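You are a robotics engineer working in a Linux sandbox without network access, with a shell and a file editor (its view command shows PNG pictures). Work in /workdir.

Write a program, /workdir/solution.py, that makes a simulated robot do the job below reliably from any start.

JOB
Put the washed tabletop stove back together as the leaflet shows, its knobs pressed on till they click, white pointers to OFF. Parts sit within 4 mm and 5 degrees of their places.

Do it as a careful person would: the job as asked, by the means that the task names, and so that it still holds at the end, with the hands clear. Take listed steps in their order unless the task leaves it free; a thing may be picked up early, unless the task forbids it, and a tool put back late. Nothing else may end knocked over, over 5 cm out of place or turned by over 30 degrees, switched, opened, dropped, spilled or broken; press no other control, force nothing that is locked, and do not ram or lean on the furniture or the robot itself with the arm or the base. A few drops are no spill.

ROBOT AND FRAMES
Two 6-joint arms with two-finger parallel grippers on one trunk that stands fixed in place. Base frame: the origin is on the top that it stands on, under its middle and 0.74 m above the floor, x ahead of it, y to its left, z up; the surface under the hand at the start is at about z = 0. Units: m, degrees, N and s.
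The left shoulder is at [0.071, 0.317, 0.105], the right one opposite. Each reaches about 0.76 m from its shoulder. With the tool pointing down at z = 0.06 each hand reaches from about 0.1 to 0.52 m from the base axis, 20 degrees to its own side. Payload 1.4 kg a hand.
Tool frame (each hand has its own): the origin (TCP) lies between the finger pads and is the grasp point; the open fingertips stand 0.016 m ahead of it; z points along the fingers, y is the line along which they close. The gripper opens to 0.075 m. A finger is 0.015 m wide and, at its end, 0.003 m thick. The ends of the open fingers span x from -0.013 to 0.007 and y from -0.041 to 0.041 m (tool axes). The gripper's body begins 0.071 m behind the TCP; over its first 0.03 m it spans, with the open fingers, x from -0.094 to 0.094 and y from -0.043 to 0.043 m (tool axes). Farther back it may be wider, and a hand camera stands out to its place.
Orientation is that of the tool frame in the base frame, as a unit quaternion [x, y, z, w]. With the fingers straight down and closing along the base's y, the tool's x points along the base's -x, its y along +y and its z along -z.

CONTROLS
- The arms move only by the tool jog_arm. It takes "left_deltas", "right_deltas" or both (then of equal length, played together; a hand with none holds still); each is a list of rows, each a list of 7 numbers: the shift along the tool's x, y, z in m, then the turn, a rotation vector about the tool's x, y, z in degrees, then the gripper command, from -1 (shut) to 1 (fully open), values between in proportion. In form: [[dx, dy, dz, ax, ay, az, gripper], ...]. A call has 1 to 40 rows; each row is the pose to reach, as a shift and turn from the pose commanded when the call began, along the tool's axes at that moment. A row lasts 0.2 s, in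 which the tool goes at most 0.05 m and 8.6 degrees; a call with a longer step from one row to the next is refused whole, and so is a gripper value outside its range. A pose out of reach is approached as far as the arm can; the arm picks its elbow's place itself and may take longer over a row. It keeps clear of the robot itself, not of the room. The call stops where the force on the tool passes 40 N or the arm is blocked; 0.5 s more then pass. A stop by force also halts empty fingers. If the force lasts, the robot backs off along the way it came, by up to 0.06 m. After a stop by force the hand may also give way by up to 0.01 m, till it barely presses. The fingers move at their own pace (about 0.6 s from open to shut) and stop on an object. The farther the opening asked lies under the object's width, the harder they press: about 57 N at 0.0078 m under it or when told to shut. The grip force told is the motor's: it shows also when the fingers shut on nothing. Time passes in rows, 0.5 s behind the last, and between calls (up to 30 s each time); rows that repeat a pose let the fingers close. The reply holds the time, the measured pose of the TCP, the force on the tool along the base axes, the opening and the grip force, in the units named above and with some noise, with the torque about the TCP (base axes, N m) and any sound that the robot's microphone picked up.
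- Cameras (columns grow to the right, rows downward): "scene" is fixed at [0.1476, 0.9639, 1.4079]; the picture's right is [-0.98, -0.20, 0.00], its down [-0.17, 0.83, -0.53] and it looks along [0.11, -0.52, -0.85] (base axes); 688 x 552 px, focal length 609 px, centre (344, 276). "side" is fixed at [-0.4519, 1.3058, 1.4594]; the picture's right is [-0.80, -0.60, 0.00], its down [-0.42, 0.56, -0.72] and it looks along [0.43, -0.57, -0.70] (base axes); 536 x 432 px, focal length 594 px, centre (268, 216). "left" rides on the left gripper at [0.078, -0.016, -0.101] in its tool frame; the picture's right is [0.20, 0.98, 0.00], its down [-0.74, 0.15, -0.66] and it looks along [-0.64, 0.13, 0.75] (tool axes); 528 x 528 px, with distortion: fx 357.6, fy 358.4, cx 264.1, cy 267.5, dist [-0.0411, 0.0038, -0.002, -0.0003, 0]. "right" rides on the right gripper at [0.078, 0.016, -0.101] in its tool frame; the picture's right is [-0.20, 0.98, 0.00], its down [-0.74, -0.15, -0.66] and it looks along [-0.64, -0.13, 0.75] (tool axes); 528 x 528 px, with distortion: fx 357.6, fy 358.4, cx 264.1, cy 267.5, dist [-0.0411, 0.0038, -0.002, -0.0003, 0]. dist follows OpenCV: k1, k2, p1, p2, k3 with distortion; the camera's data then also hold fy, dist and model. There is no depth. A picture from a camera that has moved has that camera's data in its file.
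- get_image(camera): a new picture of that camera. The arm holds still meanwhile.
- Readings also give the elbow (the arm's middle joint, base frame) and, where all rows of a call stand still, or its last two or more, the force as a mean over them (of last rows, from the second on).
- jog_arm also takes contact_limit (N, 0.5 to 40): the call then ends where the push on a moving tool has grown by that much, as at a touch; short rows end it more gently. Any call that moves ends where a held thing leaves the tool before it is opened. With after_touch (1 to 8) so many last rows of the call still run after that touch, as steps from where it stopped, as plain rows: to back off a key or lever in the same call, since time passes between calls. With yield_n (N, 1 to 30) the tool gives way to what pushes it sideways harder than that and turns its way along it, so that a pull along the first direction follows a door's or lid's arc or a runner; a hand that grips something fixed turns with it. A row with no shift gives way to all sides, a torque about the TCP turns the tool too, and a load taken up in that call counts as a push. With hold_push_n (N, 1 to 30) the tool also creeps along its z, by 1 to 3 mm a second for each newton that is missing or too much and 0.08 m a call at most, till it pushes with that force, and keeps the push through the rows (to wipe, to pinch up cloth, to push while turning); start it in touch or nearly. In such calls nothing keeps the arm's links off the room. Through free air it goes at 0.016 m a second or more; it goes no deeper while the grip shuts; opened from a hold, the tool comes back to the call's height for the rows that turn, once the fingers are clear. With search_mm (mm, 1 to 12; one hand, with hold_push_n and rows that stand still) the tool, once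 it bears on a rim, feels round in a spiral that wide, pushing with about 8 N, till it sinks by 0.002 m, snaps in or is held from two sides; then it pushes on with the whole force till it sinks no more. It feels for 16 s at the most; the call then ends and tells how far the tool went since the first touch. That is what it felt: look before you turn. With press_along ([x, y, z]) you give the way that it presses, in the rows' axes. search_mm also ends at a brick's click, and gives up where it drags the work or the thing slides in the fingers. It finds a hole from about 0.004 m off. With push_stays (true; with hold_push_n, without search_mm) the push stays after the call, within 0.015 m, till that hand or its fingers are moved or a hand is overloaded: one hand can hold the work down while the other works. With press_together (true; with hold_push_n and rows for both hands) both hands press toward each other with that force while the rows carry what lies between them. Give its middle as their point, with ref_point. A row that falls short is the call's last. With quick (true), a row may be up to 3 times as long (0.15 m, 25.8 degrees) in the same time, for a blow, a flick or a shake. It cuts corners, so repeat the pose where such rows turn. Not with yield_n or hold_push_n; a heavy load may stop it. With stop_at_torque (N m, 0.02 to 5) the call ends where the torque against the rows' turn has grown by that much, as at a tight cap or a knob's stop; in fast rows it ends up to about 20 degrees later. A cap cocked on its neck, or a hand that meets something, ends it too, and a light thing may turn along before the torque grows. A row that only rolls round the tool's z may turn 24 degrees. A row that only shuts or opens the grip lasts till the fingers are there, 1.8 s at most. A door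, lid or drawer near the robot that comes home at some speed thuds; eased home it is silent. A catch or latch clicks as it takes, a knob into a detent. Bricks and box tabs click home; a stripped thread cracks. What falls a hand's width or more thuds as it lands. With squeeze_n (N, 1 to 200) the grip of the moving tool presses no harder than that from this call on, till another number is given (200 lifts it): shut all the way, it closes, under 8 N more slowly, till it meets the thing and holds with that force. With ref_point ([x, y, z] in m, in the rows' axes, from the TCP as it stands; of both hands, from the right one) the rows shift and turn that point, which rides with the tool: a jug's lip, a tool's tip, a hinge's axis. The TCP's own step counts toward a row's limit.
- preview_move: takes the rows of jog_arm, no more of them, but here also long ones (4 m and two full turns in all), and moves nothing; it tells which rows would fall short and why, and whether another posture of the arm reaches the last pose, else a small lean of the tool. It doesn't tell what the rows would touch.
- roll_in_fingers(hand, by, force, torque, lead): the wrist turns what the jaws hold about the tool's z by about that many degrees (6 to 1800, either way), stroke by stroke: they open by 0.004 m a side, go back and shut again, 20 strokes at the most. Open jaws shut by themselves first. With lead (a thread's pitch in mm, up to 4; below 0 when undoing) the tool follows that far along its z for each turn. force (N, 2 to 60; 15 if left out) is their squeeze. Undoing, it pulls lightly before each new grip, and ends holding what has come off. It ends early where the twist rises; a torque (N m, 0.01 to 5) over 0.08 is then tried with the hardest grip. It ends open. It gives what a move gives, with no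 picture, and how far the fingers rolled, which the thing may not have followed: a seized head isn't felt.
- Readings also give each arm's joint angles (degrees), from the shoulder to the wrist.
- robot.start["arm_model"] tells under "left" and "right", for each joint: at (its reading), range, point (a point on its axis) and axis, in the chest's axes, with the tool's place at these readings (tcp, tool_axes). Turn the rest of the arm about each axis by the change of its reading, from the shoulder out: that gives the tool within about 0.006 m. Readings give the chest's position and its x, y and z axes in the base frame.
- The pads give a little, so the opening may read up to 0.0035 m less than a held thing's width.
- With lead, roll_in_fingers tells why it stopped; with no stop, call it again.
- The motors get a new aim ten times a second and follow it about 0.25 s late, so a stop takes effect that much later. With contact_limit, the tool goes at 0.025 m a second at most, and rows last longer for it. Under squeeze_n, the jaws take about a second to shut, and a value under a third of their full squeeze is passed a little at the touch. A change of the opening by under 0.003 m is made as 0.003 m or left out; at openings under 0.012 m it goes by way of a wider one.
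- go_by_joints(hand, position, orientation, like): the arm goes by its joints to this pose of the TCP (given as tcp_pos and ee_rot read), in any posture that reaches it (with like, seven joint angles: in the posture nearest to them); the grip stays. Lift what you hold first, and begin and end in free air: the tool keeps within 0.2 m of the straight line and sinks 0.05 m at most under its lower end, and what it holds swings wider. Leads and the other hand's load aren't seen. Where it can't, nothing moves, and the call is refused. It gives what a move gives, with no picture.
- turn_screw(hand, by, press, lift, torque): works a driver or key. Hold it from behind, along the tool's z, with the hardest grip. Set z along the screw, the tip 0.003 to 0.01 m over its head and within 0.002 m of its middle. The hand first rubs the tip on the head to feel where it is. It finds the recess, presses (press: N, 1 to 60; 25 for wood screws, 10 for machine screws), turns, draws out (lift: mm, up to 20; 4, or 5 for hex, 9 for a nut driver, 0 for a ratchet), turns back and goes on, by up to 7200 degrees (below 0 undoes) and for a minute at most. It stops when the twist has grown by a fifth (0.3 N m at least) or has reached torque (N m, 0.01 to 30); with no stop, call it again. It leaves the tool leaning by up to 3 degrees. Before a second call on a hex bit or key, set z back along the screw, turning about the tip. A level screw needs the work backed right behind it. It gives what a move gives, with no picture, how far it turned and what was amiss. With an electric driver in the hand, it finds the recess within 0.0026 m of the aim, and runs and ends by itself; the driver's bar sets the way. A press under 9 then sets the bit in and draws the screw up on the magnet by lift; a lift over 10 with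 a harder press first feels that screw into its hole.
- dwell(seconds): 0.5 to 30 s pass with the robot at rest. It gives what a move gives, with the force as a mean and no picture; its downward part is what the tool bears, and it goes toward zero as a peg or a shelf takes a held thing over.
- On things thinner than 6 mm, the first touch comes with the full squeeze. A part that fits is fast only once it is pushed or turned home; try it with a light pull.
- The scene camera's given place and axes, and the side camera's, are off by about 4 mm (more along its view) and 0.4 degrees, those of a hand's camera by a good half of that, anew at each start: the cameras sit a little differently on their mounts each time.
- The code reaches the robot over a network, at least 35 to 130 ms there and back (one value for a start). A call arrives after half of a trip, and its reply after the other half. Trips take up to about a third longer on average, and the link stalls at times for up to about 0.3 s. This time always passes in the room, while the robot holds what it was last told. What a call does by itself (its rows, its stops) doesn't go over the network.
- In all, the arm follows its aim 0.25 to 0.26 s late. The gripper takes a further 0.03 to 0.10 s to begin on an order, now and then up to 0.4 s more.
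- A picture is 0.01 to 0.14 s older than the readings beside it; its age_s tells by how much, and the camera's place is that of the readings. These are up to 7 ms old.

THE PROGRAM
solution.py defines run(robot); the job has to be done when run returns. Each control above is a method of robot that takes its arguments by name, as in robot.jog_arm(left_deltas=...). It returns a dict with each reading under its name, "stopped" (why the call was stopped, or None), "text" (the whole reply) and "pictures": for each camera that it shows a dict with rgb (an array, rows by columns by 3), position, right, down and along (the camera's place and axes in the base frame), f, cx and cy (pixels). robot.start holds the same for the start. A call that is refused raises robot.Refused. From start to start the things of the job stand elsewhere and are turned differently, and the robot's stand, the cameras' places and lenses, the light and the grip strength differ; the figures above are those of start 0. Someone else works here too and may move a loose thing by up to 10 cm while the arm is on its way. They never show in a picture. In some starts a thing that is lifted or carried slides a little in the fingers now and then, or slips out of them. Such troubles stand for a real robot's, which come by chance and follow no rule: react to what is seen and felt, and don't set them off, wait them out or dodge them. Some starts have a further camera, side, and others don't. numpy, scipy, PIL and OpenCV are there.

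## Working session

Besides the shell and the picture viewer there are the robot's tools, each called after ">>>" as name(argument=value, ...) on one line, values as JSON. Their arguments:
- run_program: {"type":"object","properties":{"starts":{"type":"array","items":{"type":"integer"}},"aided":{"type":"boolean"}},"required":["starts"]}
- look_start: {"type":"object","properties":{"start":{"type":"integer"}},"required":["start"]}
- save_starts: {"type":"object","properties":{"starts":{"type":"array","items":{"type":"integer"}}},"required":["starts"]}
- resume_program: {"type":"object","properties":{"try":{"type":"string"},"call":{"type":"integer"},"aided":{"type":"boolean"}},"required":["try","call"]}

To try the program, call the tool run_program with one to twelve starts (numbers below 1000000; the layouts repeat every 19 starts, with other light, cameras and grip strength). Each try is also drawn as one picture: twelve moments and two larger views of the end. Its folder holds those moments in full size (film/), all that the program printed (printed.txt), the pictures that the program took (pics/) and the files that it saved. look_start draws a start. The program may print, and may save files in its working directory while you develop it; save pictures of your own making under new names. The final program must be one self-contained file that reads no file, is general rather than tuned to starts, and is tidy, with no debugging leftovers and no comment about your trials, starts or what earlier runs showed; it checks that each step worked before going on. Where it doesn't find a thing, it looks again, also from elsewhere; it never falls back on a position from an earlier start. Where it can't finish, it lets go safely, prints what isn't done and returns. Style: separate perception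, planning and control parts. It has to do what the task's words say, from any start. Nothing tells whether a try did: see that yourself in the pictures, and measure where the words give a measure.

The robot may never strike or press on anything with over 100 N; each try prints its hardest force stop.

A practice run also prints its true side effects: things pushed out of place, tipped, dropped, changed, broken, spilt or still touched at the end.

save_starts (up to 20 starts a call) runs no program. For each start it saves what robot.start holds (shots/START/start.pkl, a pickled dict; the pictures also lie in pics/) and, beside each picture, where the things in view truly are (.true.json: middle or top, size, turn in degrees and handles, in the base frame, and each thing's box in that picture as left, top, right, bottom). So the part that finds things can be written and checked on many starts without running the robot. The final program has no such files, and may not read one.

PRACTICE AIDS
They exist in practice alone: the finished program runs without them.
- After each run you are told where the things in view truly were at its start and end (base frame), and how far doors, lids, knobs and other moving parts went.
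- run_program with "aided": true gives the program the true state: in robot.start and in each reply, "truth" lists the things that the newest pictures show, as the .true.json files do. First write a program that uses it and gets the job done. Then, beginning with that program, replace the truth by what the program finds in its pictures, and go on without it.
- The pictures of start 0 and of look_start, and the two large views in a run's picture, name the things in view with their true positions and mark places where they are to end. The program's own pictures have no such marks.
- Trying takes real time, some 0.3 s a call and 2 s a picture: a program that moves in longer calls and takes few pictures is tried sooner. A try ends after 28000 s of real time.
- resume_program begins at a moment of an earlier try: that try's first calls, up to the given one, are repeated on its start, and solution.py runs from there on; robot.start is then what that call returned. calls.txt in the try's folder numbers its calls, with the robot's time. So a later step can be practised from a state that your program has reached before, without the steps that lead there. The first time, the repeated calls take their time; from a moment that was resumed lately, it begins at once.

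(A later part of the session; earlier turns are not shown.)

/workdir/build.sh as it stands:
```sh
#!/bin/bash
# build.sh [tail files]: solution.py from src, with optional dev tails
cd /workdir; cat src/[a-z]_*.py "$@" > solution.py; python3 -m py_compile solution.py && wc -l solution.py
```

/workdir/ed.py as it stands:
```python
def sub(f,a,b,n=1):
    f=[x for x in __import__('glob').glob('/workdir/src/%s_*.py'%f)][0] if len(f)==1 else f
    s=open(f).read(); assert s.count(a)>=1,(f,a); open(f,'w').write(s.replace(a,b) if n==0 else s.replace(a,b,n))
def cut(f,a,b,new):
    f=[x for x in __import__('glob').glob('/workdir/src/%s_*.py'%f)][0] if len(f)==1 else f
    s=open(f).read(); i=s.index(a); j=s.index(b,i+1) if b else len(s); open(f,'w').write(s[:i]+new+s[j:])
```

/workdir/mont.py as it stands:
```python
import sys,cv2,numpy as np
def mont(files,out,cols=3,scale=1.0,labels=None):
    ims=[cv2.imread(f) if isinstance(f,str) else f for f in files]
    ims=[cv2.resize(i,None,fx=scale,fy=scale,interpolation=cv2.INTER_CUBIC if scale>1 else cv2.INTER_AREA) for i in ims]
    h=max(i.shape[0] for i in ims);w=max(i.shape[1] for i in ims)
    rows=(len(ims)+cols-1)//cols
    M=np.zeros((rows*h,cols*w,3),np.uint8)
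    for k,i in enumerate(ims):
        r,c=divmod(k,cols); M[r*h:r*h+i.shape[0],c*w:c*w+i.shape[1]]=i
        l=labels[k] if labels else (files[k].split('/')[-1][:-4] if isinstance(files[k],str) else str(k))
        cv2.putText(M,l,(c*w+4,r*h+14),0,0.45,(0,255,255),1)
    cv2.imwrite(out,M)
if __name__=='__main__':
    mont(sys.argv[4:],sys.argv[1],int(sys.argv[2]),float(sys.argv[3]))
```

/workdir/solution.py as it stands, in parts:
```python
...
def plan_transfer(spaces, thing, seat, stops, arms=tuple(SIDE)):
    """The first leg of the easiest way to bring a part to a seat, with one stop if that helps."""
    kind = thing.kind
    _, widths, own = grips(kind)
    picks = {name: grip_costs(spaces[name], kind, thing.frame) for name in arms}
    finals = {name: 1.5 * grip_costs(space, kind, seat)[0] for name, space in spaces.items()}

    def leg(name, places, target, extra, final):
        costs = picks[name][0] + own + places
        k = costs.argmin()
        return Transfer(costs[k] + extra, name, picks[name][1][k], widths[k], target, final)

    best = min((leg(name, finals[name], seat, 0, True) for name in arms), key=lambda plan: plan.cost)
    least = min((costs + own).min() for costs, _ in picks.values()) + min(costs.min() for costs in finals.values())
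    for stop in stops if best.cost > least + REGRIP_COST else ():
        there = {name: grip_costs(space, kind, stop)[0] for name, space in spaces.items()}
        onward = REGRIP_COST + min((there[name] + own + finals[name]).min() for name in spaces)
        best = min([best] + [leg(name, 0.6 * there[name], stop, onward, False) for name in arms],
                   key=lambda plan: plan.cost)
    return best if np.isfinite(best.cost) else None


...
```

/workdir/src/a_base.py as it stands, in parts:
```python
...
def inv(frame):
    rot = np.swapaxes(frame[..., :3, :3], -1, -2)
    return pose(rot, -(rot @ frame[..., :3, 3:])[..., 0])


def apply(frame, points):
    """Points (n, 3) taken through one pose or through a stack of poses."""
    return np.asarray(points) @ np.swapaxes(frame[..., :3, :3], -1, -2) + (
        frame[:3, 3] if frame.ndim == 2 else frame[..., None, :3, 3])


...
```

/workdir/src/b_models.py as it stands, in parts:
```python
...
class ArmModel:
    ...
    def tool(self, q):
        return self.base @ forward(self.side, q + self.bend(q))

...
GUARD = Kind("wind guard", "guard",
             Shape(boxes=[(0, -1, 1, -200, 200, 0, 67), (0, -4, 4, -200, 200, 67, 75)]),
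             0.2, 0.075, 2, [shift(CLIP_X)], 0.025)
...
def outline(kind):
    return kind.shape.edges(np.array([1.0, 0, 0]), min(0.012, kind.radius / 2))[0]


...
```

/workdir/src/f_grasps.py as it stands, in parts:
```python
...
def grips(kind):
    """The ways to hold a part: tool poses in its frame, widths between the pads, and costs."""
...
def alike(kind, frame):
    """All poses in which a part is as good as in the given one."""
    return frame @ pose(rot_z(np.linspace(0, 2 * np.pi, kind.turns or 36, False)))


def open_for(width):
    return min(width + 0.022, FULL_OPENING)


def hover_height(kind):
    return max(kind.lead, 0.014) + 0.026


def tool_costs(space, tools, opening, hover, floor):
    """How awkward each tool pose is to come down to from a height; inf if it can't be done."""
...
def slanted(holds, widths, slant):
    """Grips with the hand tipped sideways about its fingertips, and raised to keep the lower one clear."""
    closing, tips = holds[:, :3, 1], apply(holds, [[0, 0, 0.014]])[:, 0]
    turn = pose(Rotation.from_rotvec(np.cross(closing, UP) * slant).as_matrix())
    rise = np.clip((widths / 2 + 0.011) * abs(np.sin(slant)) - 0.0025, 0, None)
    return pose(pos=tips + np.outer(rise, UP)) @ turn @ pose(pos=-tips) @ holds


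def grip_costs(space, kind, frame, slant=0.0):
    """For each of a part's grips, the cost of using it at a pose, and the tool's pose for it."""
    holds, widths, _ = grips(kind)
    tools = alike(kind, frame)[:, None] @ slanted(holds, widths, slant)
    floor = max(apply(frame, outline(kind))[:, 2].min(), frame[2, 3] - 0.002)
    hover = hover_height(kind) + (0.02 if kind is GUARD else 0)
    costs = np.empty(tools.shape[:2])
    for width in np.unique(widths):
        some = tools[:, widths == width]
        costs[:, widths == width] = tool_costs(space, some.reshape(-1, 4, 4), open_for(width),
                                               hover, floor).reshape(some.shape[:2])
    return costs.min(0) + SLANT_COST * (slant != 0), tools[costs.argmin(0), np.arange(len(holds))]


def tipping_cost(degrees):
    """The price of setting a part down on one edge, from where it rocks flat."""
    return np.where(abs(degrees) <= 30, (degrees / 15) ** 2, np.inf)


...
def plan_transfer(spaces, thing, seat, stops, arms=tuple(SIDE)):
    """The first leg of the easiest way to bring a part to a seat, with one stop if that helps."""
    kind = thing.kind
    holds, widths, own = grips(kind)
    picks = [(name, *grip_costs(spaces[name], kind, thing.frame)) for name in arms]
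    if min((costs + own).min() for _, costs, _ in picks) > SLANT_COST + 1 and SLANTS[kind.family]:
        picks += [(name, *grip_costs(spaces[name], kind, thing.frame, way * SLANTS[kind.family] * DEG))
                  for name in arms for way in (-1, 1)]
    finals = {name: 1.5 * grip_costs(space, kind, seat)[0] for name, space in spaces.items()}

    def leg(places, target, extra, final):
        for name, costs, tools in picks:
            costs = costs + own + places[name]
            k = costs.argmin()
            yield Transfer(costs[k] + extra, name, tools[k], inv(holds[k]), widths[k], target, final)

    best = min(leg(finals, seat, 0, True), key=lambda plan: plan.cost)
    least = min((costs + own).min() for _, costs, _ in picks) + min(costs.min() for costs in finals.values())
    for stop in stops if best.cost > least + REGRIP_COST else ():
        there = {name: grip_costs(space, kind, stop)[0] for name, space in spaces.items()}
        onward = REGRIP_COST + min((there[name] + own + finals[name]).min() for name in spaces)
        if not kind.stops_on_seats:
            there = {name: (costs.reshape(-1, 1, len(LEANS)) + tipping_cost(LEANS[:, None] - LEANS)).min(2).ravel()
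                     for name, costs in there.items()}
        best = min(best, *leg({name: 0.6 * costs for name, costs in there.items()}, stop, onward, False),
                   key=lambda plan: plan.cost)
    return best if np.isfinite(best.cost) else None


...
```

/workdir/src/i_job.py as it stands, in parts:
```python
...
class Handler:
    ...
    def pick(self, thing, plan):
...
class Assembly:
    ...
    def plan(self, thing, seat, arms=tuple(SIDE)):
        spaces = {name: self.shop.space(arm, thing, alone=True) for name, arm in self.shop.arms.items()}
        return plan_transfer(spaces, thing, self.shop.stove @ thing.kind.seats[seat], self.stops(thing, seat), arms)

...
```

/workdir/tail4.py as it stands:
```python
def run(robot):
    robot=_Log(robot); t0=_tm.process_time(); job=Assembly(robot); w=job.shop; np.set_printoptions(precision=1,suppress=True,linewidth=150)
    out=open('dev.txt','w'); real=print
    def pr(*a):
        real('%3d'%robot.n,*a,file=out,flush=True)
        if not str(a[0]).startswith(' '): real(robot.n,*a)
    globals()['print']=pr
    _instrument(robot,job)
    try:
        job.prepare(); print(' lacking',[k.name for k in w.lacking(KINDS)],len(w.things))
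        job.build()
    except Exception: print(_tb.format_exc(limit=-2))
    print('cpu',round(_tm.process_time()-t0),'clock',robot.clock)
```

```bash
cd /workdir; cat src/i_job.py; cat plan.py; cat lib.py
```

```text
@dataclasses.dataclass
class Load:
    """A part in a hand."""
    thing: Thing
    hold: np.ndarray        # its pose in the tool frame
    width: float
    origin: np.ndarray      # where it was taken from


class Handler:
    """Picks parts up and sets them down with one arm, checking each move by sight and feel."""

    def __init__(self, shop, arm):
        self.shop, self.arm = shop, arm

    def rise(self, kind):
        self.arm.follow(self.shop.line(self.arm, self.shop.tool(self.arm), np.linspace(0, hover_height(kind), 8)))

    def let_go(self, kind, width):
        self.arm.grip(open_for(width))
        self.rise(kind)

    def hover_over(self, thing, plan):
        """Go over a part and fit the planned grip to a picture from there; returns how far that moved it."""
        shop, arm, kind = self.shop, self.arm, thing.kind
        arm.open_wide()
        shop.move(arm, shop.postures(arm, shift(z=hover_height(kind)) @ plan.tool))
        spread = [0.005, 0.001, 0.003, 0.003, 0.03, 0.02] if kind is GUARD else [0.005] * 3 + [0.04] * 3
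        seen = track(shop.picture(arm), kind, thing.frame, spread, shop.bodies(thing), 12)
        print("   under", round(seen.score, 2), show(inv(thing.frame) @ seen.frame))
        if seen.score < 0.5:
            thing.doubtful = True
            raise Setback("the %s isn't under the hand" % kind.name)
        frame, moved = settled(seen, thing.frame), norm(seen.middle - thing.middle)
        plan.tool, thing.frame = frame @ inv(thing.frame) @ plan.tool, frame
        return moved

    def pick(self, thing, plan):
        shop, arm, kind = self.shop, self.arm, thing.kind
        tip = apply(inv(thing.frame) @ plan.tool, finger_points(plan.width, 1))[:, 2].min()
        heights, gate = descent(hover_height(kind), kind.height - tip + 0.005, 0)
        arm.grip(open_for(plan.width))
        rows = arm.rehearse(shop.line(arm, plan.tool, heights), gate, 0.0015)
        thing.doubtful = True
        trouble = arm.run(np.vstack([rows, rows[-1]]))
        short = (inv(plan.tool) @ shop.tool(arm))[:3, 3]
        print("   reach", short * 1e3)
        if trouble or norm(short) > 0.006:
            self.rise(kind)
            raise Setback("the fingers didn't get down to the %s" % kind.name)
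        arm.grip(0)
        if not arm.holds(plan.width):
            self.let_go(kind, plan.width)
            raise Setback("the fingers missed the %s (%.4f)" % (kind.name, arm.width))
        hold = centred(inv(shop.tool(arm)) @ thing.frame, plan.hold)
        return Load(thing, hold, plan.width, thing.frame)

    def see_hold(self, load):
        """Take a picture, and measure in it how the part lies in the fingers."""
        arm, thing = self.arm, load.thing
        if not arm.holds(load.width):
            raise Setback("the %s has slipped out" % thing.kind.name)
        view, tool = self.shop.picture(arm), self.shop.tool(arm)
        seen = track_held(view, thing.kind, tool, load.hold)
        print("   hold", round(seen.score, 2), show(inv(tool @ load.hold) @ seen.frame))
        if seen.score < 0.4:
            raise Setback("the %s can't be made out in the hand" % thing.kind.name)
        thing.frame, load.hold = seen.frame, inv(tool) @ seen.frame
        return view

    def carry(self, load, targets, costs=0.0):
        """Take the load over that one of the targets which suits the hand best, and return it."""
        shop, arm, kind = self.shop, self.arm, load.thing.kind
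        costs = costs + tool_costs(shop.space(arm, load.thing, alone=True), targets @ inv(load.hold),
                                   open_for(load.width), hover_height(kind), 0)
        if not np.isfinite(costs.min()):
            raise Setback("the %s can't be set down as it is held" % kind.name)
        target = targets[costs.argmin()]
        hover = shop.postures(arm, shift(z=hover_height(kind)) @ target @ inv(load.hold))
        shop.move(arm, hover, apply(load.hold, outline(kind)), load.thing)
        return target

    def lower(self, load, target, lead):
        """Bring the load straight down until it rests."""
        heights, gate = descent(hover_height(load.thing.kind), lead + 0.005, -0.003)
        rows = self.arm.rehearse(self.shop.line(self.arm, target @ inv(load.hold), heights), gate, 0.0006)
        self.arm.must(self.arm.run(np.vstack([rows, rows[-1]])))

    def height_over(self, load, target):
        print("   down", show(inv(target) @ self.shop.tool(self.arm) @ load.hold))
        return (self.shop.tool(self.arm) @ load.hold - target)[2, 3]

    def set_down(self, load, place):
        """Put the load on a free place; returns the pose in which it should come to rest."""
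        target = self.carry(load, *tipped(load.thing.kind, place, load.hold))
        self.see_hold(load)
        self.lower(load, target, 0.002)
        self.let_go(load.thing.kind, load.width)
        return place

    def insert(self, load, seat):
        """Bring the load home on a seat and let go; returns the seat as the hand's camera has it."""
        kind = load.thing.kind
        for attempt in range(4):
            target = self.carry(load, alike(kind, seat))
            view = self.see_hold(load)
            if kind.guide:
                seen = sight_seat(view, kind, target, self.shop.bodies())
                print("   seat", None if seen is None else (seen - target)[:3, 3] * 1e3)
                target = target if seen is None else seen
            if self.thread(load, target, view) if kind is GUARD else self.slip_on(load, target, attempt):
                self.let_go(kind, load.width)
                return target
            self.rise(kind)
        raise Setback("the %s doesn't go home" % kind.name)

    def slip_on(self, load, target, attempt):
        """Lower a round part over its guide, feeling for it if it catches; knobs are pressed till they click."""
        kind = load.thing.kind
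        self.lower(load, target, kind.lead)
        down, reach = -self.shop.tool(self.arm)[2, :3], 0.003 + 0.001 * attempt
        if kind is KNOB:
            self.height_over(load, target)
            clicked = self.arm.has_clicked() or self.arm.press(down, 20 + 3 * attempt, reach)
            self.height_over(load, target)
            return clicked
        if self.height_over(load, target) > HOME:
            self.arm.press(down, 6, reach)
            return self.height_over(load, target) < HOME
        return True

    def thread(self, load, target, view):
        """Work the guard into its clips, after the other hand has had a look at its end."""
        shop, arm, helper, thing = self.shop, self.arm, self.shop.other(self.arm), load.thing
        views = [view, shop.look_at(helper, apply(shop.stove, [CLIP_X - 0.02, 0.17 * helper.side, 0.04]), alone=False)]
        seen = track_guard(views, thing.frame, [0.002, 0.005, 0.004, 0.05, 0.01, 0.01], shop.bodies(thing), 0.05)
        print("   both", round(seen.score, 2), show(inv(thing.frame) @ seen.frame))
        if seen.score < 0.45:
            return False
        thing.frame, load.hold = seen.frame, inv(shop.tool(arm)) @ seen.frame
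        poses, gate = threading(target, helper.side)
        path = shop.postures(arm, poses @ inv(load.hold))
        arm.must(arm.run(arm.rehearse(path[:gate + 4], gate, 0.0007)[:gate + 2]))
        arm.follow(path[gate:])
        return self.height_over(load, target) < 0.005

    def unload(self, load, places):
        """After a setback, get the hand empty: put the part on one of the places, if it is still held."""
        arm, thing = self.arm, load.thing
        for place in places:
            if arm.holds(load.width, 0.02):
                try:
                    thing.frame = self.set_down(load, place)
                    return
                except Setback as setback:
                    print("Setback:", setback)
        thing.frame = self.shop.beneath(self.shop.tool(arm) @ load.hold)
        arm.grip(open_for(load.width))


class Assembly:
    """Puts the parts on the stove, step by step as the leaflet shows."""
    PATIENCE = 9    # transfers that may be begun for one seat

    def __init__(self, robot):
        self.shop = Workshop(robot)
        self.hands = {name: Handler(self.shop, arm) for name, arm in self.shop.arms.items()}

    def prepare(self):
        shop = self.shop
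        for arm in sorted(shop.arms.values(), key=lambda arm: abs(shop.tool(arm)[1, 3])):
            shop.park(arm)
        for arm in shop.arms.values():
            if not shop.calibrate(arm):
                raise Setback("the %s camera doesn't find the stove" % arm.name)
        shop.survey(KINDS, 8)
        shop.floor = 0.06

    def build(self, steps=STEPS):
        for kinds in steps:
            for kind, seat in self.far_to_near(kinds):
                self.fill(kind, seat)

    def open_seats(self, kinds):
        taken = [(thing.kind, thing.seat) for thing in self.shop.things]
        return [(kind, k) for kind in kinds for k in range(len(kind.seats)) if (kind, k) not in taken]

    def loose(self, kind):
        return [thing for thing in self.shop.things if thing.kind is kind and thing.seat is None]

    def far_to_near(self, kinds):
        """The open seats, farthest from where the parts lie first, so that the nearer ones can serve as stops."""
        supply = np.mean([thing.middle for kind in kinds for thing in self.loose(kind)] or [np.zeros(3)], 0)
        return sorted(self.open_seats(kinds), key=lambda seat: -norm(
            (self.shop.stove @ seat[0].seats[seat[1]])[:3, 3] - supply))

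    def stops(self, thing, seat):
        """Where a part may be set down on its way."""
        kind = thing.kind
        if kind.stops_on_seats:
            places = [kind.seats[k] for _, k in self.open_seats([kind]) if k != seat]
        else:
            places = [pose(rot_z(yaw * DEG), (-0.066, y * BURNER_PITCH, 0)) for y in (-0.5, 0.5)
                      for yaw in range(0, 360, 45 if kind is KNOB else 360) if kind is not GUARD]
        places = [self.shop.stove @ place for place in places]
        return [place for place in places if not any(
            other.seat is None and overlap(other, Thing(kind, place)) for other in self.shop.things)]

    def plan(self, thing, seat, arms=tuple(SIDE)):
        spaces = {name: self.shop.space(arm, thing, alone=True) for name, arm in self.shop.arms.items()}
        return plan_transfer(spaces, thing, self.shop.stove @ thing.kind.seats[seat], self.stops(thing, seat), arms)

    def fill(self, kind, seat):
        """Get a part onto a seat, looking again and starting over after each setback."""
        for _ in range(self.PATIENCE):
            try:
                self.transfer(kind, seat)
            except Setback as setback:
                print("Setback:", setback)
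            if (kind, seat) not in self.open_seats([kind]):
                return
        raise Setback("no %s could be put on" % kind.name)

    def choose(self, kind, seat):
        """The part to move next and the hand for it; what lies on the stove goes first."""
        shop = self.shop
        for thing in self.loose(kind):
            if thing.doubtful:
                shop.locate(thing, shop.nearest_arm(thing.middle))
        if len(self.loose(kind)) < len(self.open_seats([kind])):
            shop.search(kind)
        things = [thing for thing in self.loose(kind) if shop.on_stove(thing.middle)] or self.loose(kind)
        plans = [(plan.cost, plan.arm, thing) for thing in things for plan in [self.plan(thing, seat)] if plan]
        if not plans:
            for thing in things:
                thing.doubtful = True
            raise Setback("no %s is within reach" % kind.name)
        _, name, thing = min(plans, key=lambda option: option[0])
        return thing, self.hands[name]

    def line_up(self, hand, thing, seat):
        """Hover over a part until a picture from there confirms the grip that is planned."""
        for _ in range(4):
            plan = self.plan(thing, seat, [hand.arm.name])
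            if plan is None:
                raise Setback("the %s can't be gripped" % thing.kind.name)
            self.shop.tried.append(plan.tool)
            if hand.hover_over(thing, plan) < 0.008:
                return plan
        raise Setback("the %s doesn't hold still in the pictures" % thing.kind.name)

    def transfer(self, kind, seat):
        """Move one part one leg of its way to a seat."""
        shop = self.shop
        thing, hand = self.choose(kind, seat)
        if not shop.on_stove(thing.middle):
            shop.locate(thing, hand.arm)
        if thing not in self.loose(kind):
            raise Setback("the %s isn't where it was" % kind.name)
        plan = self.line_up(hand, thing, seat)
        print(" >", kind.name, seat, plan.arm, "final" if plan.final else "stop", "cost %.1f" % plan.cost, "lean %.0f" % (np.arccos(-plan.tool[2, 2]) / DEG))
        load = hand.pick(thing, plan)
        shop.tried.pop()
        try:
            hand.rise(kind)
            hand.see_hold(load)
            guided = plan.final or kind.stops_on_seats
            thing.frame = (hand.insert if guided else hand.set_down)(load, plan.target)
        except Setback:
            shop.tried.append(shop.tool(hand.arm))
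            hand.unload(load, self.stops(thing, seat)[:1] + [load.origin])
            raise
        self.check(hand.arm, thing, seat if plan.final else None)

    def check(self, arm, thing, seat):
        """See whether a part rests where it was put; if that is its seat, it counts as done."""
        shop, kind = self.shop, thing.kind
        arm.open_wide()
        if kind is GUARD:
            ends = [apply(shop.stove, [CLIP_X - 0.02, 0.17 * looker.side, 0.04]) for looker in shop.arms.values()]
            views = [shop.look_at(shop.nearest_arm(end), end) for end in ends]
            seen = track_guard(views, thing.frame, [0.005, 0.003, 0.005, 0.04, 0.05, 0.03], shop.bodies(thing))
        else:
            seen = track(shop.picture(arm), kind, thing.frame, [0.003] * 3 + [0.1] * 3, shop.bodies(thing), 8)
        print("   rests", round(seen.score, 2), show(inv(thing.frame) @ seen.frame))
        if not rests_at(seen, thing.frame):
            raise Setback("the %s doesn't rest as it should" % kind.name)
        thing.doubtful, thing.seat = False, seat
        if seat is not None:
            thing.frame = shop.stove @ kind.seats[seat]


def show(f):
    return (to_vector(f) * ([1e3] * 3 + [1 / DEG] * 3)).round(1)
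from lib import *
s0,_=shot(0); mounts={h:inv(read_pose(s0,h))@camera_pose(s0['pictures'][h]) for h in SIDE}
def spaces(S,things,without):
    B=fixtures(S)+[(t.kind.shape,t.frame) for t in things if t is not without]
    M={h:ArmModel(SIDE[h],mounts[h]) for h in SIDE}
    return {h:Space(M[h],B,arm_points(-SIDE[h],parking(Space(M['left' if h=='right' else 'right'],B,np.array([[0,0,5.]]),0.05))),0.05) for h in SIDE}
def tilted(t,S):
    if t.tilt<5 or t.kind is GUARD: return t
    p=t.middle; y=p[1]-S[1,3]; f=t.kind.family
    d=180 if f=='knob' or p[0]<0.2 else -90 if f=='ring' and y<0.28 or f=='bowl' and y<-0.56 else 0
    t.frame=pose(rot_z(d*DEG)@rot_y(t.tilt*DEG)@rot_z(-d*DEG)@t.frame[:3,:3],p)@shift(z=-t.kind.height/2); return t
def layout(i):
    s,ts=shot(i); S=true_stove(ts); return S,[tilted(t,S) for t in truth_things(ts)]+[Thing(KNOB,pose(rot_z(i*1.3),[*k,0])) for k in pickle.load(open('extra_knobs.pkl','rb'))[i]]
if __name__=='__main__':
 for i in (range(int(sys.argv[1]),19,2) if len(sys.argv)==2 else map(int,sys.argv[2:])):
    S,th=layout(i); out=[]; t0=time.time()
    for step in STEPS:
        todo=sorted([(k,j) for k in step for j in range(len(k.seats))],key=lambda kj:kj[0].seats[kj[1]][1,3]*(-1 if kj[0].family in('bowl','cover') else 1))
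        for k,j in todo:
            seat=S@k.seats[j]; txt=''; cur=None
            for _ in range(3):
                c=[cur] if cur else [t for t in th if t.kind is k and t.seat is None]
                if not c: txt='?'; break
                P=[]
                for t in c:
                    if k.family in('bowl','support'): stops=[S@x for n,x in enumerate(k.seats) if n!=j]
                    elif k is GUARD: stops=[]
                    else: stops=[S@pose(rot_z(a*DEG),(-0.066,y,0)) for y in(-.073,.073) for a in(range(0,360,45) if k is KNOB else[0])]
                    stops=[x for x in stops if not any(o.kind.family==k.family and norm((o.frame-x)[:3,3])<0.03 for o in th)]
                    p=plan_transfer(spaces(S,th,t),t,seat,stops)
                    if p: P.append((p.cost,p,t))
                if not P: txt+='FAIL'+str([t.frame[:2,3].round(2).tolist() for t in c]); t=c[0]; t.frame=seat; t.seat=j; break
                _,p,t=min(P,key=lambda x:x[0]); sl=abs((inv(t.frame)@p.tool)[2,1])>0.02; t.frame=p.target; cur=t; txt+='%s%.0f%s%s/%.0f'%(p.arm[0],tilt_of(p.tool*[1,-1,-1,1])/DEG,'s' if k is KNOB and p.width>0.02 else '','*'*int(sl),p.cost)+('' if p.final else '>')
                if p.final: t.seat=j; break
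            out.append(txt)
        out.append('|')
    print(i,' '.join(out),'%.0fs'%(time.time()-t0),flush=True)
import glob,sys,os,pickle,json,time
for _f in sorted(glob.glob('/workdir/src/[a-z]_*.py')): exec(compile(open(_f).read(),_f,'exec'))
from mont import mont
np.set_printoptions(precision=2,suppress=True,linewidth=180)
def bgr(a): return np.ascontiguousarray(a[...,::-1]).astype('u1')
def overlay(v,items,ctr=None,half=70,z=3,gam=0.75,col=(0,255,0),step=0.002):
    if ctr is None: x0=y0=0; size=tuple(int(k*z) for k in v.lens.size)
    else: x0,y0=(np.round(v.project(np.array(ctr)))-half).astype(int); size=(int(2*half*z),)*2
    A=np.array([[z,0,-(x0-0.5)*z-0.5],[0,z,-(y0-0.5)*z-0.5]],float)
    im=cv2.warpAffine(bgr((v.rgb/255.)**gam*255),A,size,flags=cv2.INTER_CUBIC)
    for it in items:
        P,_=visible_edges(v,it[0],it[1],step)
        for p in v.project(P)@A[:,:2].T+A[:,2]: cv2.circle(im,tuple(np.round(p).astype(int)),1 if z>1.5 else 0,it[2] if len(it)>2 else col,-1)
    return im
def read_pose(d,h): return pose(Rotation.from_quat(d[h+'_ee_rot']).as_matrix(),d[h+'_tcp_pos'])
def oldlog(run):
    L=pickle.load(open(f'/workdir/runs/{run}/log.pkl','rb')); out=[]
    mounts={h:inv(read_pose(L[0],h))@camera_pose(L[0]['pics'][h]) for h in SIDE}
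    for d in L:
        if 'left_tcp_pos' in d: last=d
        if d['kind']=='pic' and d['cam'] in SIDE:
            h=d['cam']; out.append((h,inverse(SIDE[h],read_pose(last,h)),d['pics'][h],last[h+'_gripper_width']))
    return L[0],mounts,out
def readlog(run):
    out=[]
    with open(glob.glob(f'/workdir/runs/{run}*')[0]+'/log.pk','rb') as f:
        while True:
            try: out.append(pickle.load(f))
            except Exception: return out
def decode(p): return {**p,'rgb':cv2.imdecode(p['rgb'],1)}
def truth_things(ts):
    out=[]
    for t in ts:
        for k in KINDS:
            if k.name in t['name']:
                yaw=(t['yaw']+(90 if k in(KNOB,GUARD) else 0))*DEG; th=Thing(k,pose(rot_z(yaw),np.array(t['centre'])-UP*k.height/2)); th.tilt=t['tilt']; out.append(th)
    return out
def shot(i):
    s=pickle.load(open(f'/workdir/shots/{i}/start.pkl','rb')); ts={}
    for f in glob.glob(f'/workdir/shots/{i}/pics/*.true.json'):
        for t in json.load(open(f))['things']: ts[t['name'],tuple(t['centre'])]=t
    return s,list(ts.values())
def true_stove(ts):
    t=[t for t in ts if 'tabletop stove' in t['name']][0]; return pose(rot_z((t['yaw']+90)*DEG),[*t['centre'][:2],PLATE_HEIGHT])@shift(-0.007)
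def dataset(run):
    L=readlog(run); cal=[e[2] for e in L if e[0]=='note' and e[1]=='cal'][0]; V=[]; ts={}
    for e in L:
        if e[0]=='get_image' or e[0]=='start':
            for t in e[2].get('truth',[]): ts[t['name'],tuple(t['centre'])]=t
        if e[0]=='get_image': last=e[2]
        if e[0]=='note' and e[1]=='view':
            n=e[2]; h=n['arm']; p=decode(last['pictures'][h]); m=ArmModel(SIDE[h],cal['mounts'][h],cal['errors'][h])
            v=View(p,Lens(p,m.mount,n['width']),n['frame']); v.tag=n['tag']; v.arm=h; V.append(v)
    ts=list(ts.values()); fix=cal['stove']@inv(true_stove(ts)); th=truth_things(ts)
    for t in th: t.frame=(fix if run.startswith('008') else shift(*(cal['stove']-true_stove(ts))[:3,3]))@t.frame
    return cal,V,th
RUNS=['008_start3']+[f'009_start{i}' for i in (39,40,42,43,47,53)]
def runviews(run):
    L=readlog(run); V=[]; s=L[0][2]
    for e in L:
        if e[0]=='get_image': last=e[2]
        if e[0]=='note' and e[1]=='view':
            n=e[2]; h=n['arm']; p=decode(last['pictures'][h]); v=View(p,Lens(p,n['mount'],n['width']),n['frame']); v.note=n; v.n=n['n']; v.tag=n['tag']; v.arm=h; v.truth=last.get('truth'); V.append(v)
    return L,V
```

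```bash
cd /workdir; ./build.sh dev.py tail4.py
```

```text
2194 solution.py
```

>>> run_program(starts=[57,28,45,46], aided=true)

```text
start 57: the program ran to its end; ended at 871 s after 337 calls; force stops 0; side effects: none; picture: runs/014_start57/film.png
truly, at the start (base frame, m): green tabletop stove middle [0.32, 0.1, 0.04], turned -90.0 degrees; drip bowl middle [0.554, -0.3, 0.017], turned -91.0 degrees; large flame ring middle [0.47, 0.488, 0.019], turned -89.0 degrees; large flame cover middle [0.341, -0.281, 0.017], turned -92.0 degrees; pot support middle [0.342, 0.61, 0.033], turned -89.0 degrees; drip bowl middle [0.439, -0.482, 0.017], turned 80.0 degrees; small flame ring middle [0.559, 0.394, 0.019], turned 81.0 degrees; small flame cover middle [0.316, -0.391, 0.017], turned 162.0 degrees; pot support middle [0.346, 0.45, 0.033], turned -89.0 degrees; drip bowl middle [0.203, -0.478, 0.017], turned 87.0 degrees; medium flame ring middle [0.488, 0.378, 0.019], turned 156.0 degrees; medium flame cover middle [0.257, -0.288, 0.017], turned 9.0 degrees; pot support middle [0.536, 0.667, 0.031], turned -87.0 degrees; wind guard middle [0.388, -0.198, 0.048], turned -2.0 degrees; red stove knob middle [0.22, 0.461, 0.023], turned 124.0 degrees; red stove knob middle [0.147, 0.467, 0.013], turned -36.0 degrees
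truly, at the end (base frame, m): green tabletop stove middle [0.32, 0.1, 0.04], turned -90.0 degrees; drip bowl middle [0.526, -0.307, 0.017], turned -52.0 degrees; large flame ring middle [0.47, 0.488, 0.019], turned -89.0 degrees; large flame cover middle [0.341, -0.281, 0.017], turned -92.0 degrees; pot support middle [0.342, 0.61, 0.033], turned -89.0 degrees; drip bowl middle [0.321, -0.061, 0.078], turned -130.0 degrees; small flame ring middle [0.559, 0.394, 0.019], turned 81.0 degrees; small flame cover middle [0.316, -0.391, 0.017], turned 162.0 degrees; pot support middle [0.346, 0.45, 0.033], turned -89.0 degrees; drip bowl middle [0.203, -0.463, 0.017], turned -122.0 degrees; medium flame ring middle [0.488, 0.378, 0.019], turned 156.0 degrees; medium flame cover middle [0.257, -0.288, 0.017], turned 9.0 degrees; pot support middle [0.536, 0.667, 0.031], turned -87.0 degrees; wind guard middle [0.388, -0.198, 0.048], turned -2.0 degrees; red stove knob middle [0.22, 0.461, 0.023], turned 124.0 degrees; red stove knob middle [0.147, 0.467, 0.013], turned -36.0 degrees
solution.py:2118: RuntimeWarning: invalid value encountered in arccos
  print(" >", kind.name, seat, plan.arm, "final" if plan.final else "stop", "cost %.1f" % plan.cost, "lean %.0f" % (np.arccos(-plan.tool[2, 2]) / DEG))
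83 Setback: the drip bowl can't be made out in the hand
85 Setback: the drip bowl can't be made out in the hand
86 Setback: the drip bowl can't be made out in the hand
103 Setback: the drip bowl can't be made out in the hand
106 Setback: the drip bowl can't be made out in the hand
107 Setback: the drip bowl can't be made out in the hand
123 Setback: the drip bowl can't be made out in the hand
125 Setback: the drip bowl can't be made out in the hand
126 Setback: the drip bowl can't be made out in the hand
165 Setback: the drip bowl can't be made out in the hand
167 Setback: the drip bowl can't be made out in the hand
168 Setback: the drip bowl can't be made out in the hand
186 Setback: the drip bowl can't be made out in the hand
188 Setback: the drip bowl can't be made out in the hand
189 Setback: the drip bowl can't be made out in the hand
231 Setback: the drip bowl can't be made out in the hand
233 Setback: the drip bowl can't be made out in the hand
234 Setback: the drip bowl can't be made out in the hand
277 Setback: the drip bowl can't be made out in the hand
290 Setback: the drip bowl can't be made out in the hand
334 Setback: the drip bowl can't be made out in the hand
336 Setback: the drip bowl can't be made out in the hand
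337 Setback: the drip bowl can't be made out in the hand
337 Traceback (most recent call last):
  File "solution.py", line 2039, in build
    self.fill(kind, seat)
    ~~~~~~~~~^^^^^^^^^^^^
  File "solution.py", line 2079, in fill
    raise Setback("no %s could be put on" % kind.name)
<run_path>.Setback: no drip bowl could be put on

337 cpu 148 clock 871.4

start 28: the program ran to its end; ended at 2363 s after 902 calls; force stops 0; side effects: none; picture: runs/014_start28/film.png
truly, at the start (base frame, m): green tabletop stove middle [0.27, 0.05, 0.04], turned -90.0 degrees; drip bowl middle [0.486, -0.31, 0.017], turned 140.0 degrees; large flame ring middle [0.491, 0.318, 0.019], turned 29.0 degrees; large flame cover middle [0.336, -0.291, 0.017], turned -116.0 degrees; pot support middle [0.237, 0.584, 0.033], turned 135.0 degrees; drip bowl middle [0.407, -0.542, 0.016], turned -143.0 degrees; small flame ring middle [0.531, 0.415, 0.015], turned 89.0 degrees; small flame cover middle [0.243, -0.355, 0.017], turned -89.0 degrees; pot support middle [0.274, 0.357, 0.033], turned 87.0 degrees; drip bowl middle [0.218, -0.476, 0.017], turned -149.0 degrees; medium flame ring middle [0.397, 0.436, 0.019], turned -55.0 degrees; medium flame cover middle [0.212, -0.285, 0.017], turned -89.0 degrees; pot support middle [0.485, 0.601, 0.031], turned -16.0 degrees; wind guard middle [0.346, -0.219, 0.048], turned 1.0 degrees; red stove knob middle [0.113, 0.519, 0.013], turned -83.0 degrees; red stove knob middle [0.115, 0.444, 0.013], turned -65.0 degrees
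truly, at the end (base frame, m): green tabletop stove middle [0.27, 0.05, 0.04], turned -90.0 degrees; drip bowl middle [0.281, -0.094, 0.062], turned 122.0 degrees; large flame ring middle [0.281, 0.196, 0.076], turned -55.0 degrees; large flame cover middle [0.281, 0.196, 0.085], turned -104.0 degrees; pot support middle [0.24, 0.163, 0.097], turned -2.0 degrees; drip bowl middle [0.281, 0.196, 0.062], turned -158.0 degrees; small flame ring middle [0.282, 0.05, 0.076], turned 39.0 degrees; small flame cover middle [0.282, 0.051, 0.085], turned -18.0 degrees; pot support middle [0.3, 0.322, 0.058], turned -3.0 degrees; drip bowl middle [0.282, 0.05, 0.062], turned 97.0 degrees; medium flame ring middle [0.281, -0.095, 0.076], turned -144.0 degrees; medium flame cover middle [0.28, -0.095, 0.085], turned 14.0 degrees; pot support middle [0.184, 0.12, 0.089], turned -2.0 degrees; wind guard middle [0.346, -0.219, 0.048], turned 1.0 degrees; red stove knob middle [0.113, 0.519, 0.013], turned -83.0 degrees; red stove knob middle [0.115, 0.444, 0.013], turned -65.0 degrees
drip bowl can't be made out in the hand
266 Setback: the drip bowl can't be made out in the hand
288 Setback: the drip bowl can't be made out in the hand
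290 Setback: the drip bowl can't be made out in the hand
291 Setback: the drip bowl can't be made out in the hand
solution.py:2118: RuntimeWarning: invalid value encountered in arccos
  print(" >", kind.name, seat, plan.arm, "final" if plan.final else "stop", "cost %.1f" % plan.cost, "lean %.0f" % (np.arccos(-plan.tool[2, 2]) / DEG))
313 Setback: the drip bowl can't be made out in the hand
315 Setback: the drip bowl can't be made out in the hand
316 Setback: the drip bowl can't be made out in the hand
336 Setback: the drip bowl can't be made out in the hand
338 Setback: the drip bowl can't be made out in the hand
339 Setback: the drip bowl can't be made out in the hand
377 Setback: the drip bowl can't be made out in the hand
378 Setback: the drip bowl can't be made out in the hand
400 Setback: the drip bowl can't be made out in the hand
401 Setback: the drip bowl can't be made out in the hand
505 Setback: the large flame ring can't be made out in the hand
507 Setback: the large flame ring can't be made out in the hand
508 Setback: the large flame ring can't be made out in the hand
638 Setback: the pot support can't be made out in the hand
640 Setback: the pot support can't be made out in the hand
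641 Setback: the pot support can't be made out in the hand
683 Setback: the pot support can't be set down as it is held
683 Setback: the pot support can't be set down as it is held
684 Setback: the pot support can't be made out in the hand
727 Setback: the pot support can't be made out in the hand
727 Setback: the pot support can't be set down as it is held
728 Setback: the pot support can't be made out in the hand
762 Setback: the pot support isn't under the hand
808 Setback: the pot support can't be made out in the hand
808 Setback: the pot support can't be set down as it is held
809 Setback: the pot support can't be made out in the hand
829 Setback: no pot support is within reach
852 Setback: no pot support is within reach
877 Setback: no pot support is within reach
902 Setback: no pot support is within reach
902 Traceback (most recent call last):
  File "solution.py", line 2039, in build
    self.fill(kind, seat)
    ~~~~~~~~~^^^^^^^^^^^^
  File "solution.py", line 2079, in fill
    raise Setback("no %s could be put on" % kind.name)
<run_path>.Setback: no pot support could be put on

902 cpu 343 clock 2362.5

start 45: the program ran to its end; ended at 820 s after 325 calls; force stops 0; side effects: none; picture: runs/014_start45/film.png
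truly, at the start (base frame, m): green tabletop stove middle [0.32, 0.1, 0.04], turned -90.0 degrees; drip bowl middle [0.553, -0.271, 0.017], turned -96.0 degrees; large flame ring middle [0.473, 0.477, 0.019], turned -90.0 degrees; large flame cover middle [0.336, -0.239, 0.017], turned -179.0 degrees; pot support middle [0.373, 0.639, 0.033], turned -5.0 degrees; drip bowl middle [0.516, -0.451, 0.017], turned -107.0 degrees; small flame ring middle [0.545, 0.4, 0.019], turned 82.0 degrees; small flame cover middle [0.28, -0.312, 0.017], turned -91.0 degrees; pot support middle [0.368, 0.418, 0.033], turned -87.0 degrees; drip bowl middle [0.238, -0.505, 0.015], turned -129.0 degrees; medium flame ring middle [0.473, 0.4, 0.019], turned -90.0 degrees; medium flame cover middle [0.354, -0.34, 0.017], turned -68.0 degrees; pot support middle [0.543, 0.608, 0.033], turned -69.0 degrees; wind guard middle [0.388, -0.18, 0.048], turned -1.0 degrees; red stove knob middle [0.226, 0.488, 0.023], turned -94.0 degrees; red stove knob middle [0.147, 0.494, 0.013], turned 97.0 degrees
truly, at the end (base frame, m): green tabletop stove middle [0.32, 0.1, 0.04], turned -90.0 degrees; drip bowl middle [0.553, -0.271, 0.017], turned -96.0 degrees; large flame ring middle [0.473, 0.477, 0.019], turned -90.0 degrees; large flame cover middle [0.336, -0.239, 0.017], turned -179.0 degrees; pot support middle [0.373, 0.639, 0.033], turned -5.0 degrees; drip bowl middle [0.473, -0.422, 0.017], turned -68.0 degrees; small flame ring middle [0.545, 0.4, 0.019], turned 82.0 degrees; small flame cover middle [0.28, -0.312, 0.017], turned -91.0 degrees; pot support middle [0.368, 0.418, 0.033], turned -87.0 degrees; drip bowl middle [0.35, -0.107, 0.074], turned -18.0 degrees; medium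 flame ring middle [0.473, 0.4, 0.019], turned -90.0 degrees; medium flame cover middle [0.354, -0.34, 0.017], turned -68.0 degrees; pot support middle [0.543, 0.608, 0.033], turned -69.0 degrees; wind guard middle [0.388, -0.18, 0.048], turned -1.0 degrees; red stove knob middle [0.226, 0.488, 0.023], turned -94.0 degrees; red stove knob middle [0.147, 0.494, 0.013], turned 97.0 degrees
80 Setback: the drip bowl can't be made out in the hand
82 Setback: the drip bowl can't be made out in the hand
83 Setback: the drip bowl can't be made out in the hand
solution.py:2118: RuntimeWarning: invalid value encountered in arccos
  print(" >", kind.name, seat, plan.arm, "final" if plan.final else "stop", "cost %.1f" % plan.cost, "lean %.0f" % (np.arccos(-plan.tool[2, 2]) / DEG))
102 Setback: the drip bowl can't be made out in the hand
105 Setback: the drip bowl can't be made out in the hand
106 Setback: the drip bowl can't be made out in the hand
123 Setback: the drip bowl can't be made out in the hand
126 Setback: the drip bowl can't be made out in the hand
127 Setback: the drip bowl can't be made out in the hand
143 Setback: the drip bowl can't be made out in the hand
145 Setback: the drip bowl can't be made out in the hand
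146 Setback: the drip bowl can't be made out in the hand
189 Setback: the drip bowl can't be made out in the hand
191 Setback: the drip bowl can't be made out in the hand
192 Setback: the drip bowl can't be made out in the hand
236 Setback: the drip bowl can't be made out in the hand
238 Setback: the drip bowl can't be made out in the hand
239 Setback: the drip bowl can't be made out in the hand
277 Setback: the drip bowl can't be made out in the hand
279 Setback: the drip bowl can't be made out in the hand
280 Setback: the drip bowl can't be made out in the hand
322 Setback: the drip bowl can't be made out in the hand
324 Setback: the drip bowl can't be made out in the hand
325 Setback: the drip bowl can't be made out in the hand
325 Traceback (most recent call last):
  File "solution.py", line 2039, in build
    self.fill(kind, seat)
    ~~~~~~~~~^^^^^^^^^^^^
  File "solution.py", line 2079, in fill
    raise Setback("no %s could be put on" % kind.name)
<run_path>.Setback: no drip bowl could be put on

325 cpu 137 clock 820.4

start 46: the program ran to its end; ended at 1065 s after 420 calls; force stops 0; side effects: none; picture: runs/014_start46/film.png
truly, at the start (base frame, m): green tabletop stove middle [0.316, 0.103, 0.04], turned -88.0 degrees; drip bowl middle [0.465, -0.37, 0.017], turned -90.0 degrees; large flame ring middle [0.465, 0.475, 0.019], turned -90.0 degrees; large flame cover middle [0.354, -0.255, 0.017], turned 9.0 degrees; pot support middle [0.333, 0.67, 0.033], turned 91.0 degrees; drip bowl middle [0.496, -0.518, 0.017], turned -174.0 degrees; small flame ring middle [0.554, 0.366, 0.019], turned -6.0 degrees; small flame cover middle [0.265, -0.333, 0.017], turned -135.0 degrees; pot support middle [0.34, 0.44, 0.033],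 turned -90.0 degrees; drip bowl middle [0.222, -0.459, 0.017], turned 20.0 degrees; medium flame ring middle [0.575, 0.475, 0.017], turned -110.0 degrees; medium flame cover middle [0.259, -0.264, 0.017], turned -89.0 degrees; pot support middle [0.54, 0.644, 0.032], turned -60.0 degrees; wind guard middle [0.393, -0.199, 0.048], turned 1.0 degrees; red stove knob middle [0.181, 0.578, 0.019], turned -36.0 degrees; red stove knob middle [0.137, 0.515, 0.013], turned -124.0 degrees
truly, at the end (base frame, m): green tabletop stove middle [0.316, 0.103, 0.04], turned -88.0 degrees; drip bowl middle [0.394, -0.072, 0.08], turned -37.0 degrees; large flame ring middle [0.465, 0.475, 0.019], turned -90.0 degrees; large flame cover middle [0.354, -0.255, 0.017], turned 9.0 degrees; pot support middle [0.333, 0.67, 0.033], turned 91.0 degrees; drip bowl middle [0.332, -0.047, 0.077], turned -46.0 degrees; small flame ring middle [0.554, 0.366, 0.019], turned -6.0 degrees; small flame cover middle [0.265, -0.333, 0.017], turned -135.0 degrees; pot support middle [0.34, 0.44, 0.033], turned -90.0 degrees; drip bowl middle [0.328, 0.104, 0.062], turned -115.0 degrees; medium flame ring middle [0.575, 0.475, 0.017], turned -110.0 degrees; medium flame cover middle [0.259, -0.264, 0.017], turned -89.0 degrees; pot support middle [0.54, 0.644, 0.032], turned -60.0 degrees; wind guard middle [0.393, -0.199, 0.048], turned 1.0 degrees; red stove knob middle [0.181, 0.578, 0.019], turned -36.0 degrees; red stove knob middle [0.137, 0.515, 0.013], turned -124.0 degrees
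89 Setback: the drip bowl can't be made out in the hand
91 Setback: the drip bowl can't be made out in the hand
92 Setback: the drip bowl can't be made out in the hand
solution.py:2118: RuntimeWarning: invalid value encountered in arccos
  print(" >", kind.name, seat, plan.arm, "final" if plan.final else "stop", "cost %.1f" % plan.cost, "lean %.0f" % (np.arccos(-plan.tool[2, 2]) / DEG))
163 Setback: the drip bowl can't be made out in the hand
165 Setback: the drip bowl can't be made out in the hand
166 Setback: the drip bowl can't be made out in the hand
209 Setback: the drip bowl can't be made out in the hand
212 Setback: the drip bowl can't be made out in the hand
213 Setback: the drip bowl can't be made out in the hand
264 Setback: the drip bowl doesn't rest as it should
306 Setback: the drip bowl can't be made out in the hand
309 Setback: the drip bowl can't be made out in the hand
310 Setback: the drip bowl can't be made out in the hand
366 Setback: the drip bowl can't be made out in the hand
395 Setback: no drip bowl is within reach
420 Setback: no drip bowl is within reach
420 Traceback (most recent call last):
  File "solution.py", line 2039, in build
    self.fill(kind, seat)
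    ~~~~~~~~~^^^^^^^^^^^^
  File "solution.py", line 2079, in fill
    raise Setback("no %s could be put on" % kind.name)
<run_path>.Setback: no drip bowl could be put on

420 cpu 172 clock 1064.6
```

```bash
cd /workdir; head -40 runs/014_start57/dev.txt; grep -n "def show" -A3 solution.py
```

```text
 68  lacking [] 16
 73    under 0.72 [ 0.4 -0.7  0.8 -1.7  0.4 -0. ]
 73  > drip bowl 0 right stop cost 5.4 lean nan
 77    reach [ 0.3 -0.4  0.5]
 80    hold 0.17 [ 0.1 -0.3  0.2  0.4  0.3  0. ]
 83    hold 0.24 [ 0.5 -0.5  0.2  0.3 -1.1 -0. ]
 83 Setback: the drip bowl can't be made out in the hand
 85    hold 0.23 [-1.3  0.7 -1.1  1.6  0.7  0. ]
 85 Setback: the drip bowl can't be made out in the hand
 86 Setback: the drip bowl can't be made out in the hand
 93    under 0.78 [ 0.4  0.4 -0.2 -0.1 -0.1  0.1]
 93  > drip bowl 0 right stop cost 5.4 lean nan
 97    reach [-0.2 -0.3  0.3]
100    hold 0.18 [ 0.5 -0.5 -0.2 -0.6  0.9 -0. ]
103    hold 0.23 [0.6 1.3 1.4 0.4 0.  0. ]
103 Setback: the drip bowl can't be made out in the hand
106    hold 0.21 [-0.3  0.3  0.9  0.3 -0.8 -0. ]
106 Setback: the drip bowl can't be made out in the hand
107 Setback: the drip bowl can't be made out in the hand
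114    under 0.73 [-0.7 -1.1  0.5  0.2  0.4 -0.2]
114  > drip bowl 0 right stop cost 5.4 lean nan
118    reach [ 0.6 -0.5 -0.6]
121    hold 0.2 [ 1.   0.7  1.9 -0.  -1.1 -0. ]
123    hold 0.3 [ 1.8 -0.5  2.3 -0.1 -3.1  0. ]
123 Setback: the drip bowl can't be made out in the hand
125    hold 0.22 [-0.5  0.7  0.4 -1.1  0.1 -0. ]
125 Setback: the drip bowl can't be made out in the hand
126 Setback: the drip bowl can't be made out in the hand
133    under 0.69 [ 1.   1.8 -1.  -0.   0.   0.1]
133  > drip bowl 0 right stop cost 5.4 lean 0
137    reach [ 0.7 -0.4  0.1]
140    hold 0.56 [-6.9  0.3 -0.6 -0.4  0.2 -0.1]
142    hold 0.67 [-0.4  1.5  0.6  0.2 -0.4  0.1]
147    down [ 0.3  1.1 -1.1  0.3  0.   0.1]
151    rests 0.77 [-0.6 -0.6 -1.1 -0.2 -1.7  0.3]
154    under 0.68 [-0.7 -0.3 -1.7  0.1  0.1 -0.1]
154  > drip bowl 0 left final cost 3.2 lean 8
160    reach [-0.4 -0.5 -1.5]
163    hold 0.1 [ 0.3  0.2  0.3 -0.1  0.   0. ]
165    hold 0.18 [ 0.4  0.5 -0.4  0.8  0.3  0. ]
465:    def shows(self, local, margin=3):
466-        return (self.lookup(self.room, self.pixels(local)) > margin) & (local[..., 2] > 0.03)
467-
468-
--
487:    def shows(self, points, margin=3):
488-        return self.lens.shows(self.local(points), margin)
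489-
490-    def sample(self, image, pixels):
--
2150:def show(f):
2151-    return (to_vector(f) * ([1e3] * 3 + [1 / DEG] * 3)).round(1)
2152-
2153-
```

```bash
cd /workdir; cat > t.py <<'E'
from ed import *
cut('f','def grip_costs(','def tipping_cost','''def grip_costs(space, kind, frame, slant=0.0):
    """For each of a part's grips: the cost of using it at a pose, the tool's pose, and the part's in the tool."""
    holds, widths, _ = grips(kind)
    turned = alike(kind, frame)
    tools = turned[:, None] @ slanted(holds, widths, slant)
    floor = max(apply(frame, outline(kind))[:, 2].min(), frame[2, 3] - 0.002)
    hover = hover_height(kind) + (0.02 if kind is GUARD else 0)
    costs = np.empty(tools.shape[:2])
    for width in np.unique(widths):
        some = tools[:, widths == width]
        costs[:, widths == width] = tool_costs(space, some.reshape(-1, 4, 4), open_for(width),
                                               hover, floor).reshape(some.shape[:2])
    best = costs.argmin(0)
    return (costs.min(0) + SLANT_COST * (slant != 0), tools[best, np.arange(len(holds))],
            inv(turned[best] @ holds) @ frame)


''')
sub('f','    holds, widths, own = grips(kind)\n    picks','    _, widths, own = grips(kind)\n    picks')
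sub('f','if min((costs + own).min() for _, costs, _ in picks) > SLANT','if min((pick[1] + own).min() for pick in picks) > SLANT')
sub('f','for name, costs, tools in picks:','for name, costs, tools, holds in picks:')
sub('f','inv(holds[k]), widths[k]','holds[k], widths[k]')
sub('f','least = min((costs + own).min() for _, costs, _ in picks)','least = min((pick[1] + own).min() for pick in picks)')
sub('i','np.arccos(-plan.tool[2, 2])','np.arccos(min(1, -plan.tool[2, 2]))')
E
python3 t.py; ./build.sh dev.py tail4.py
```

```text
2197 solution.py
```

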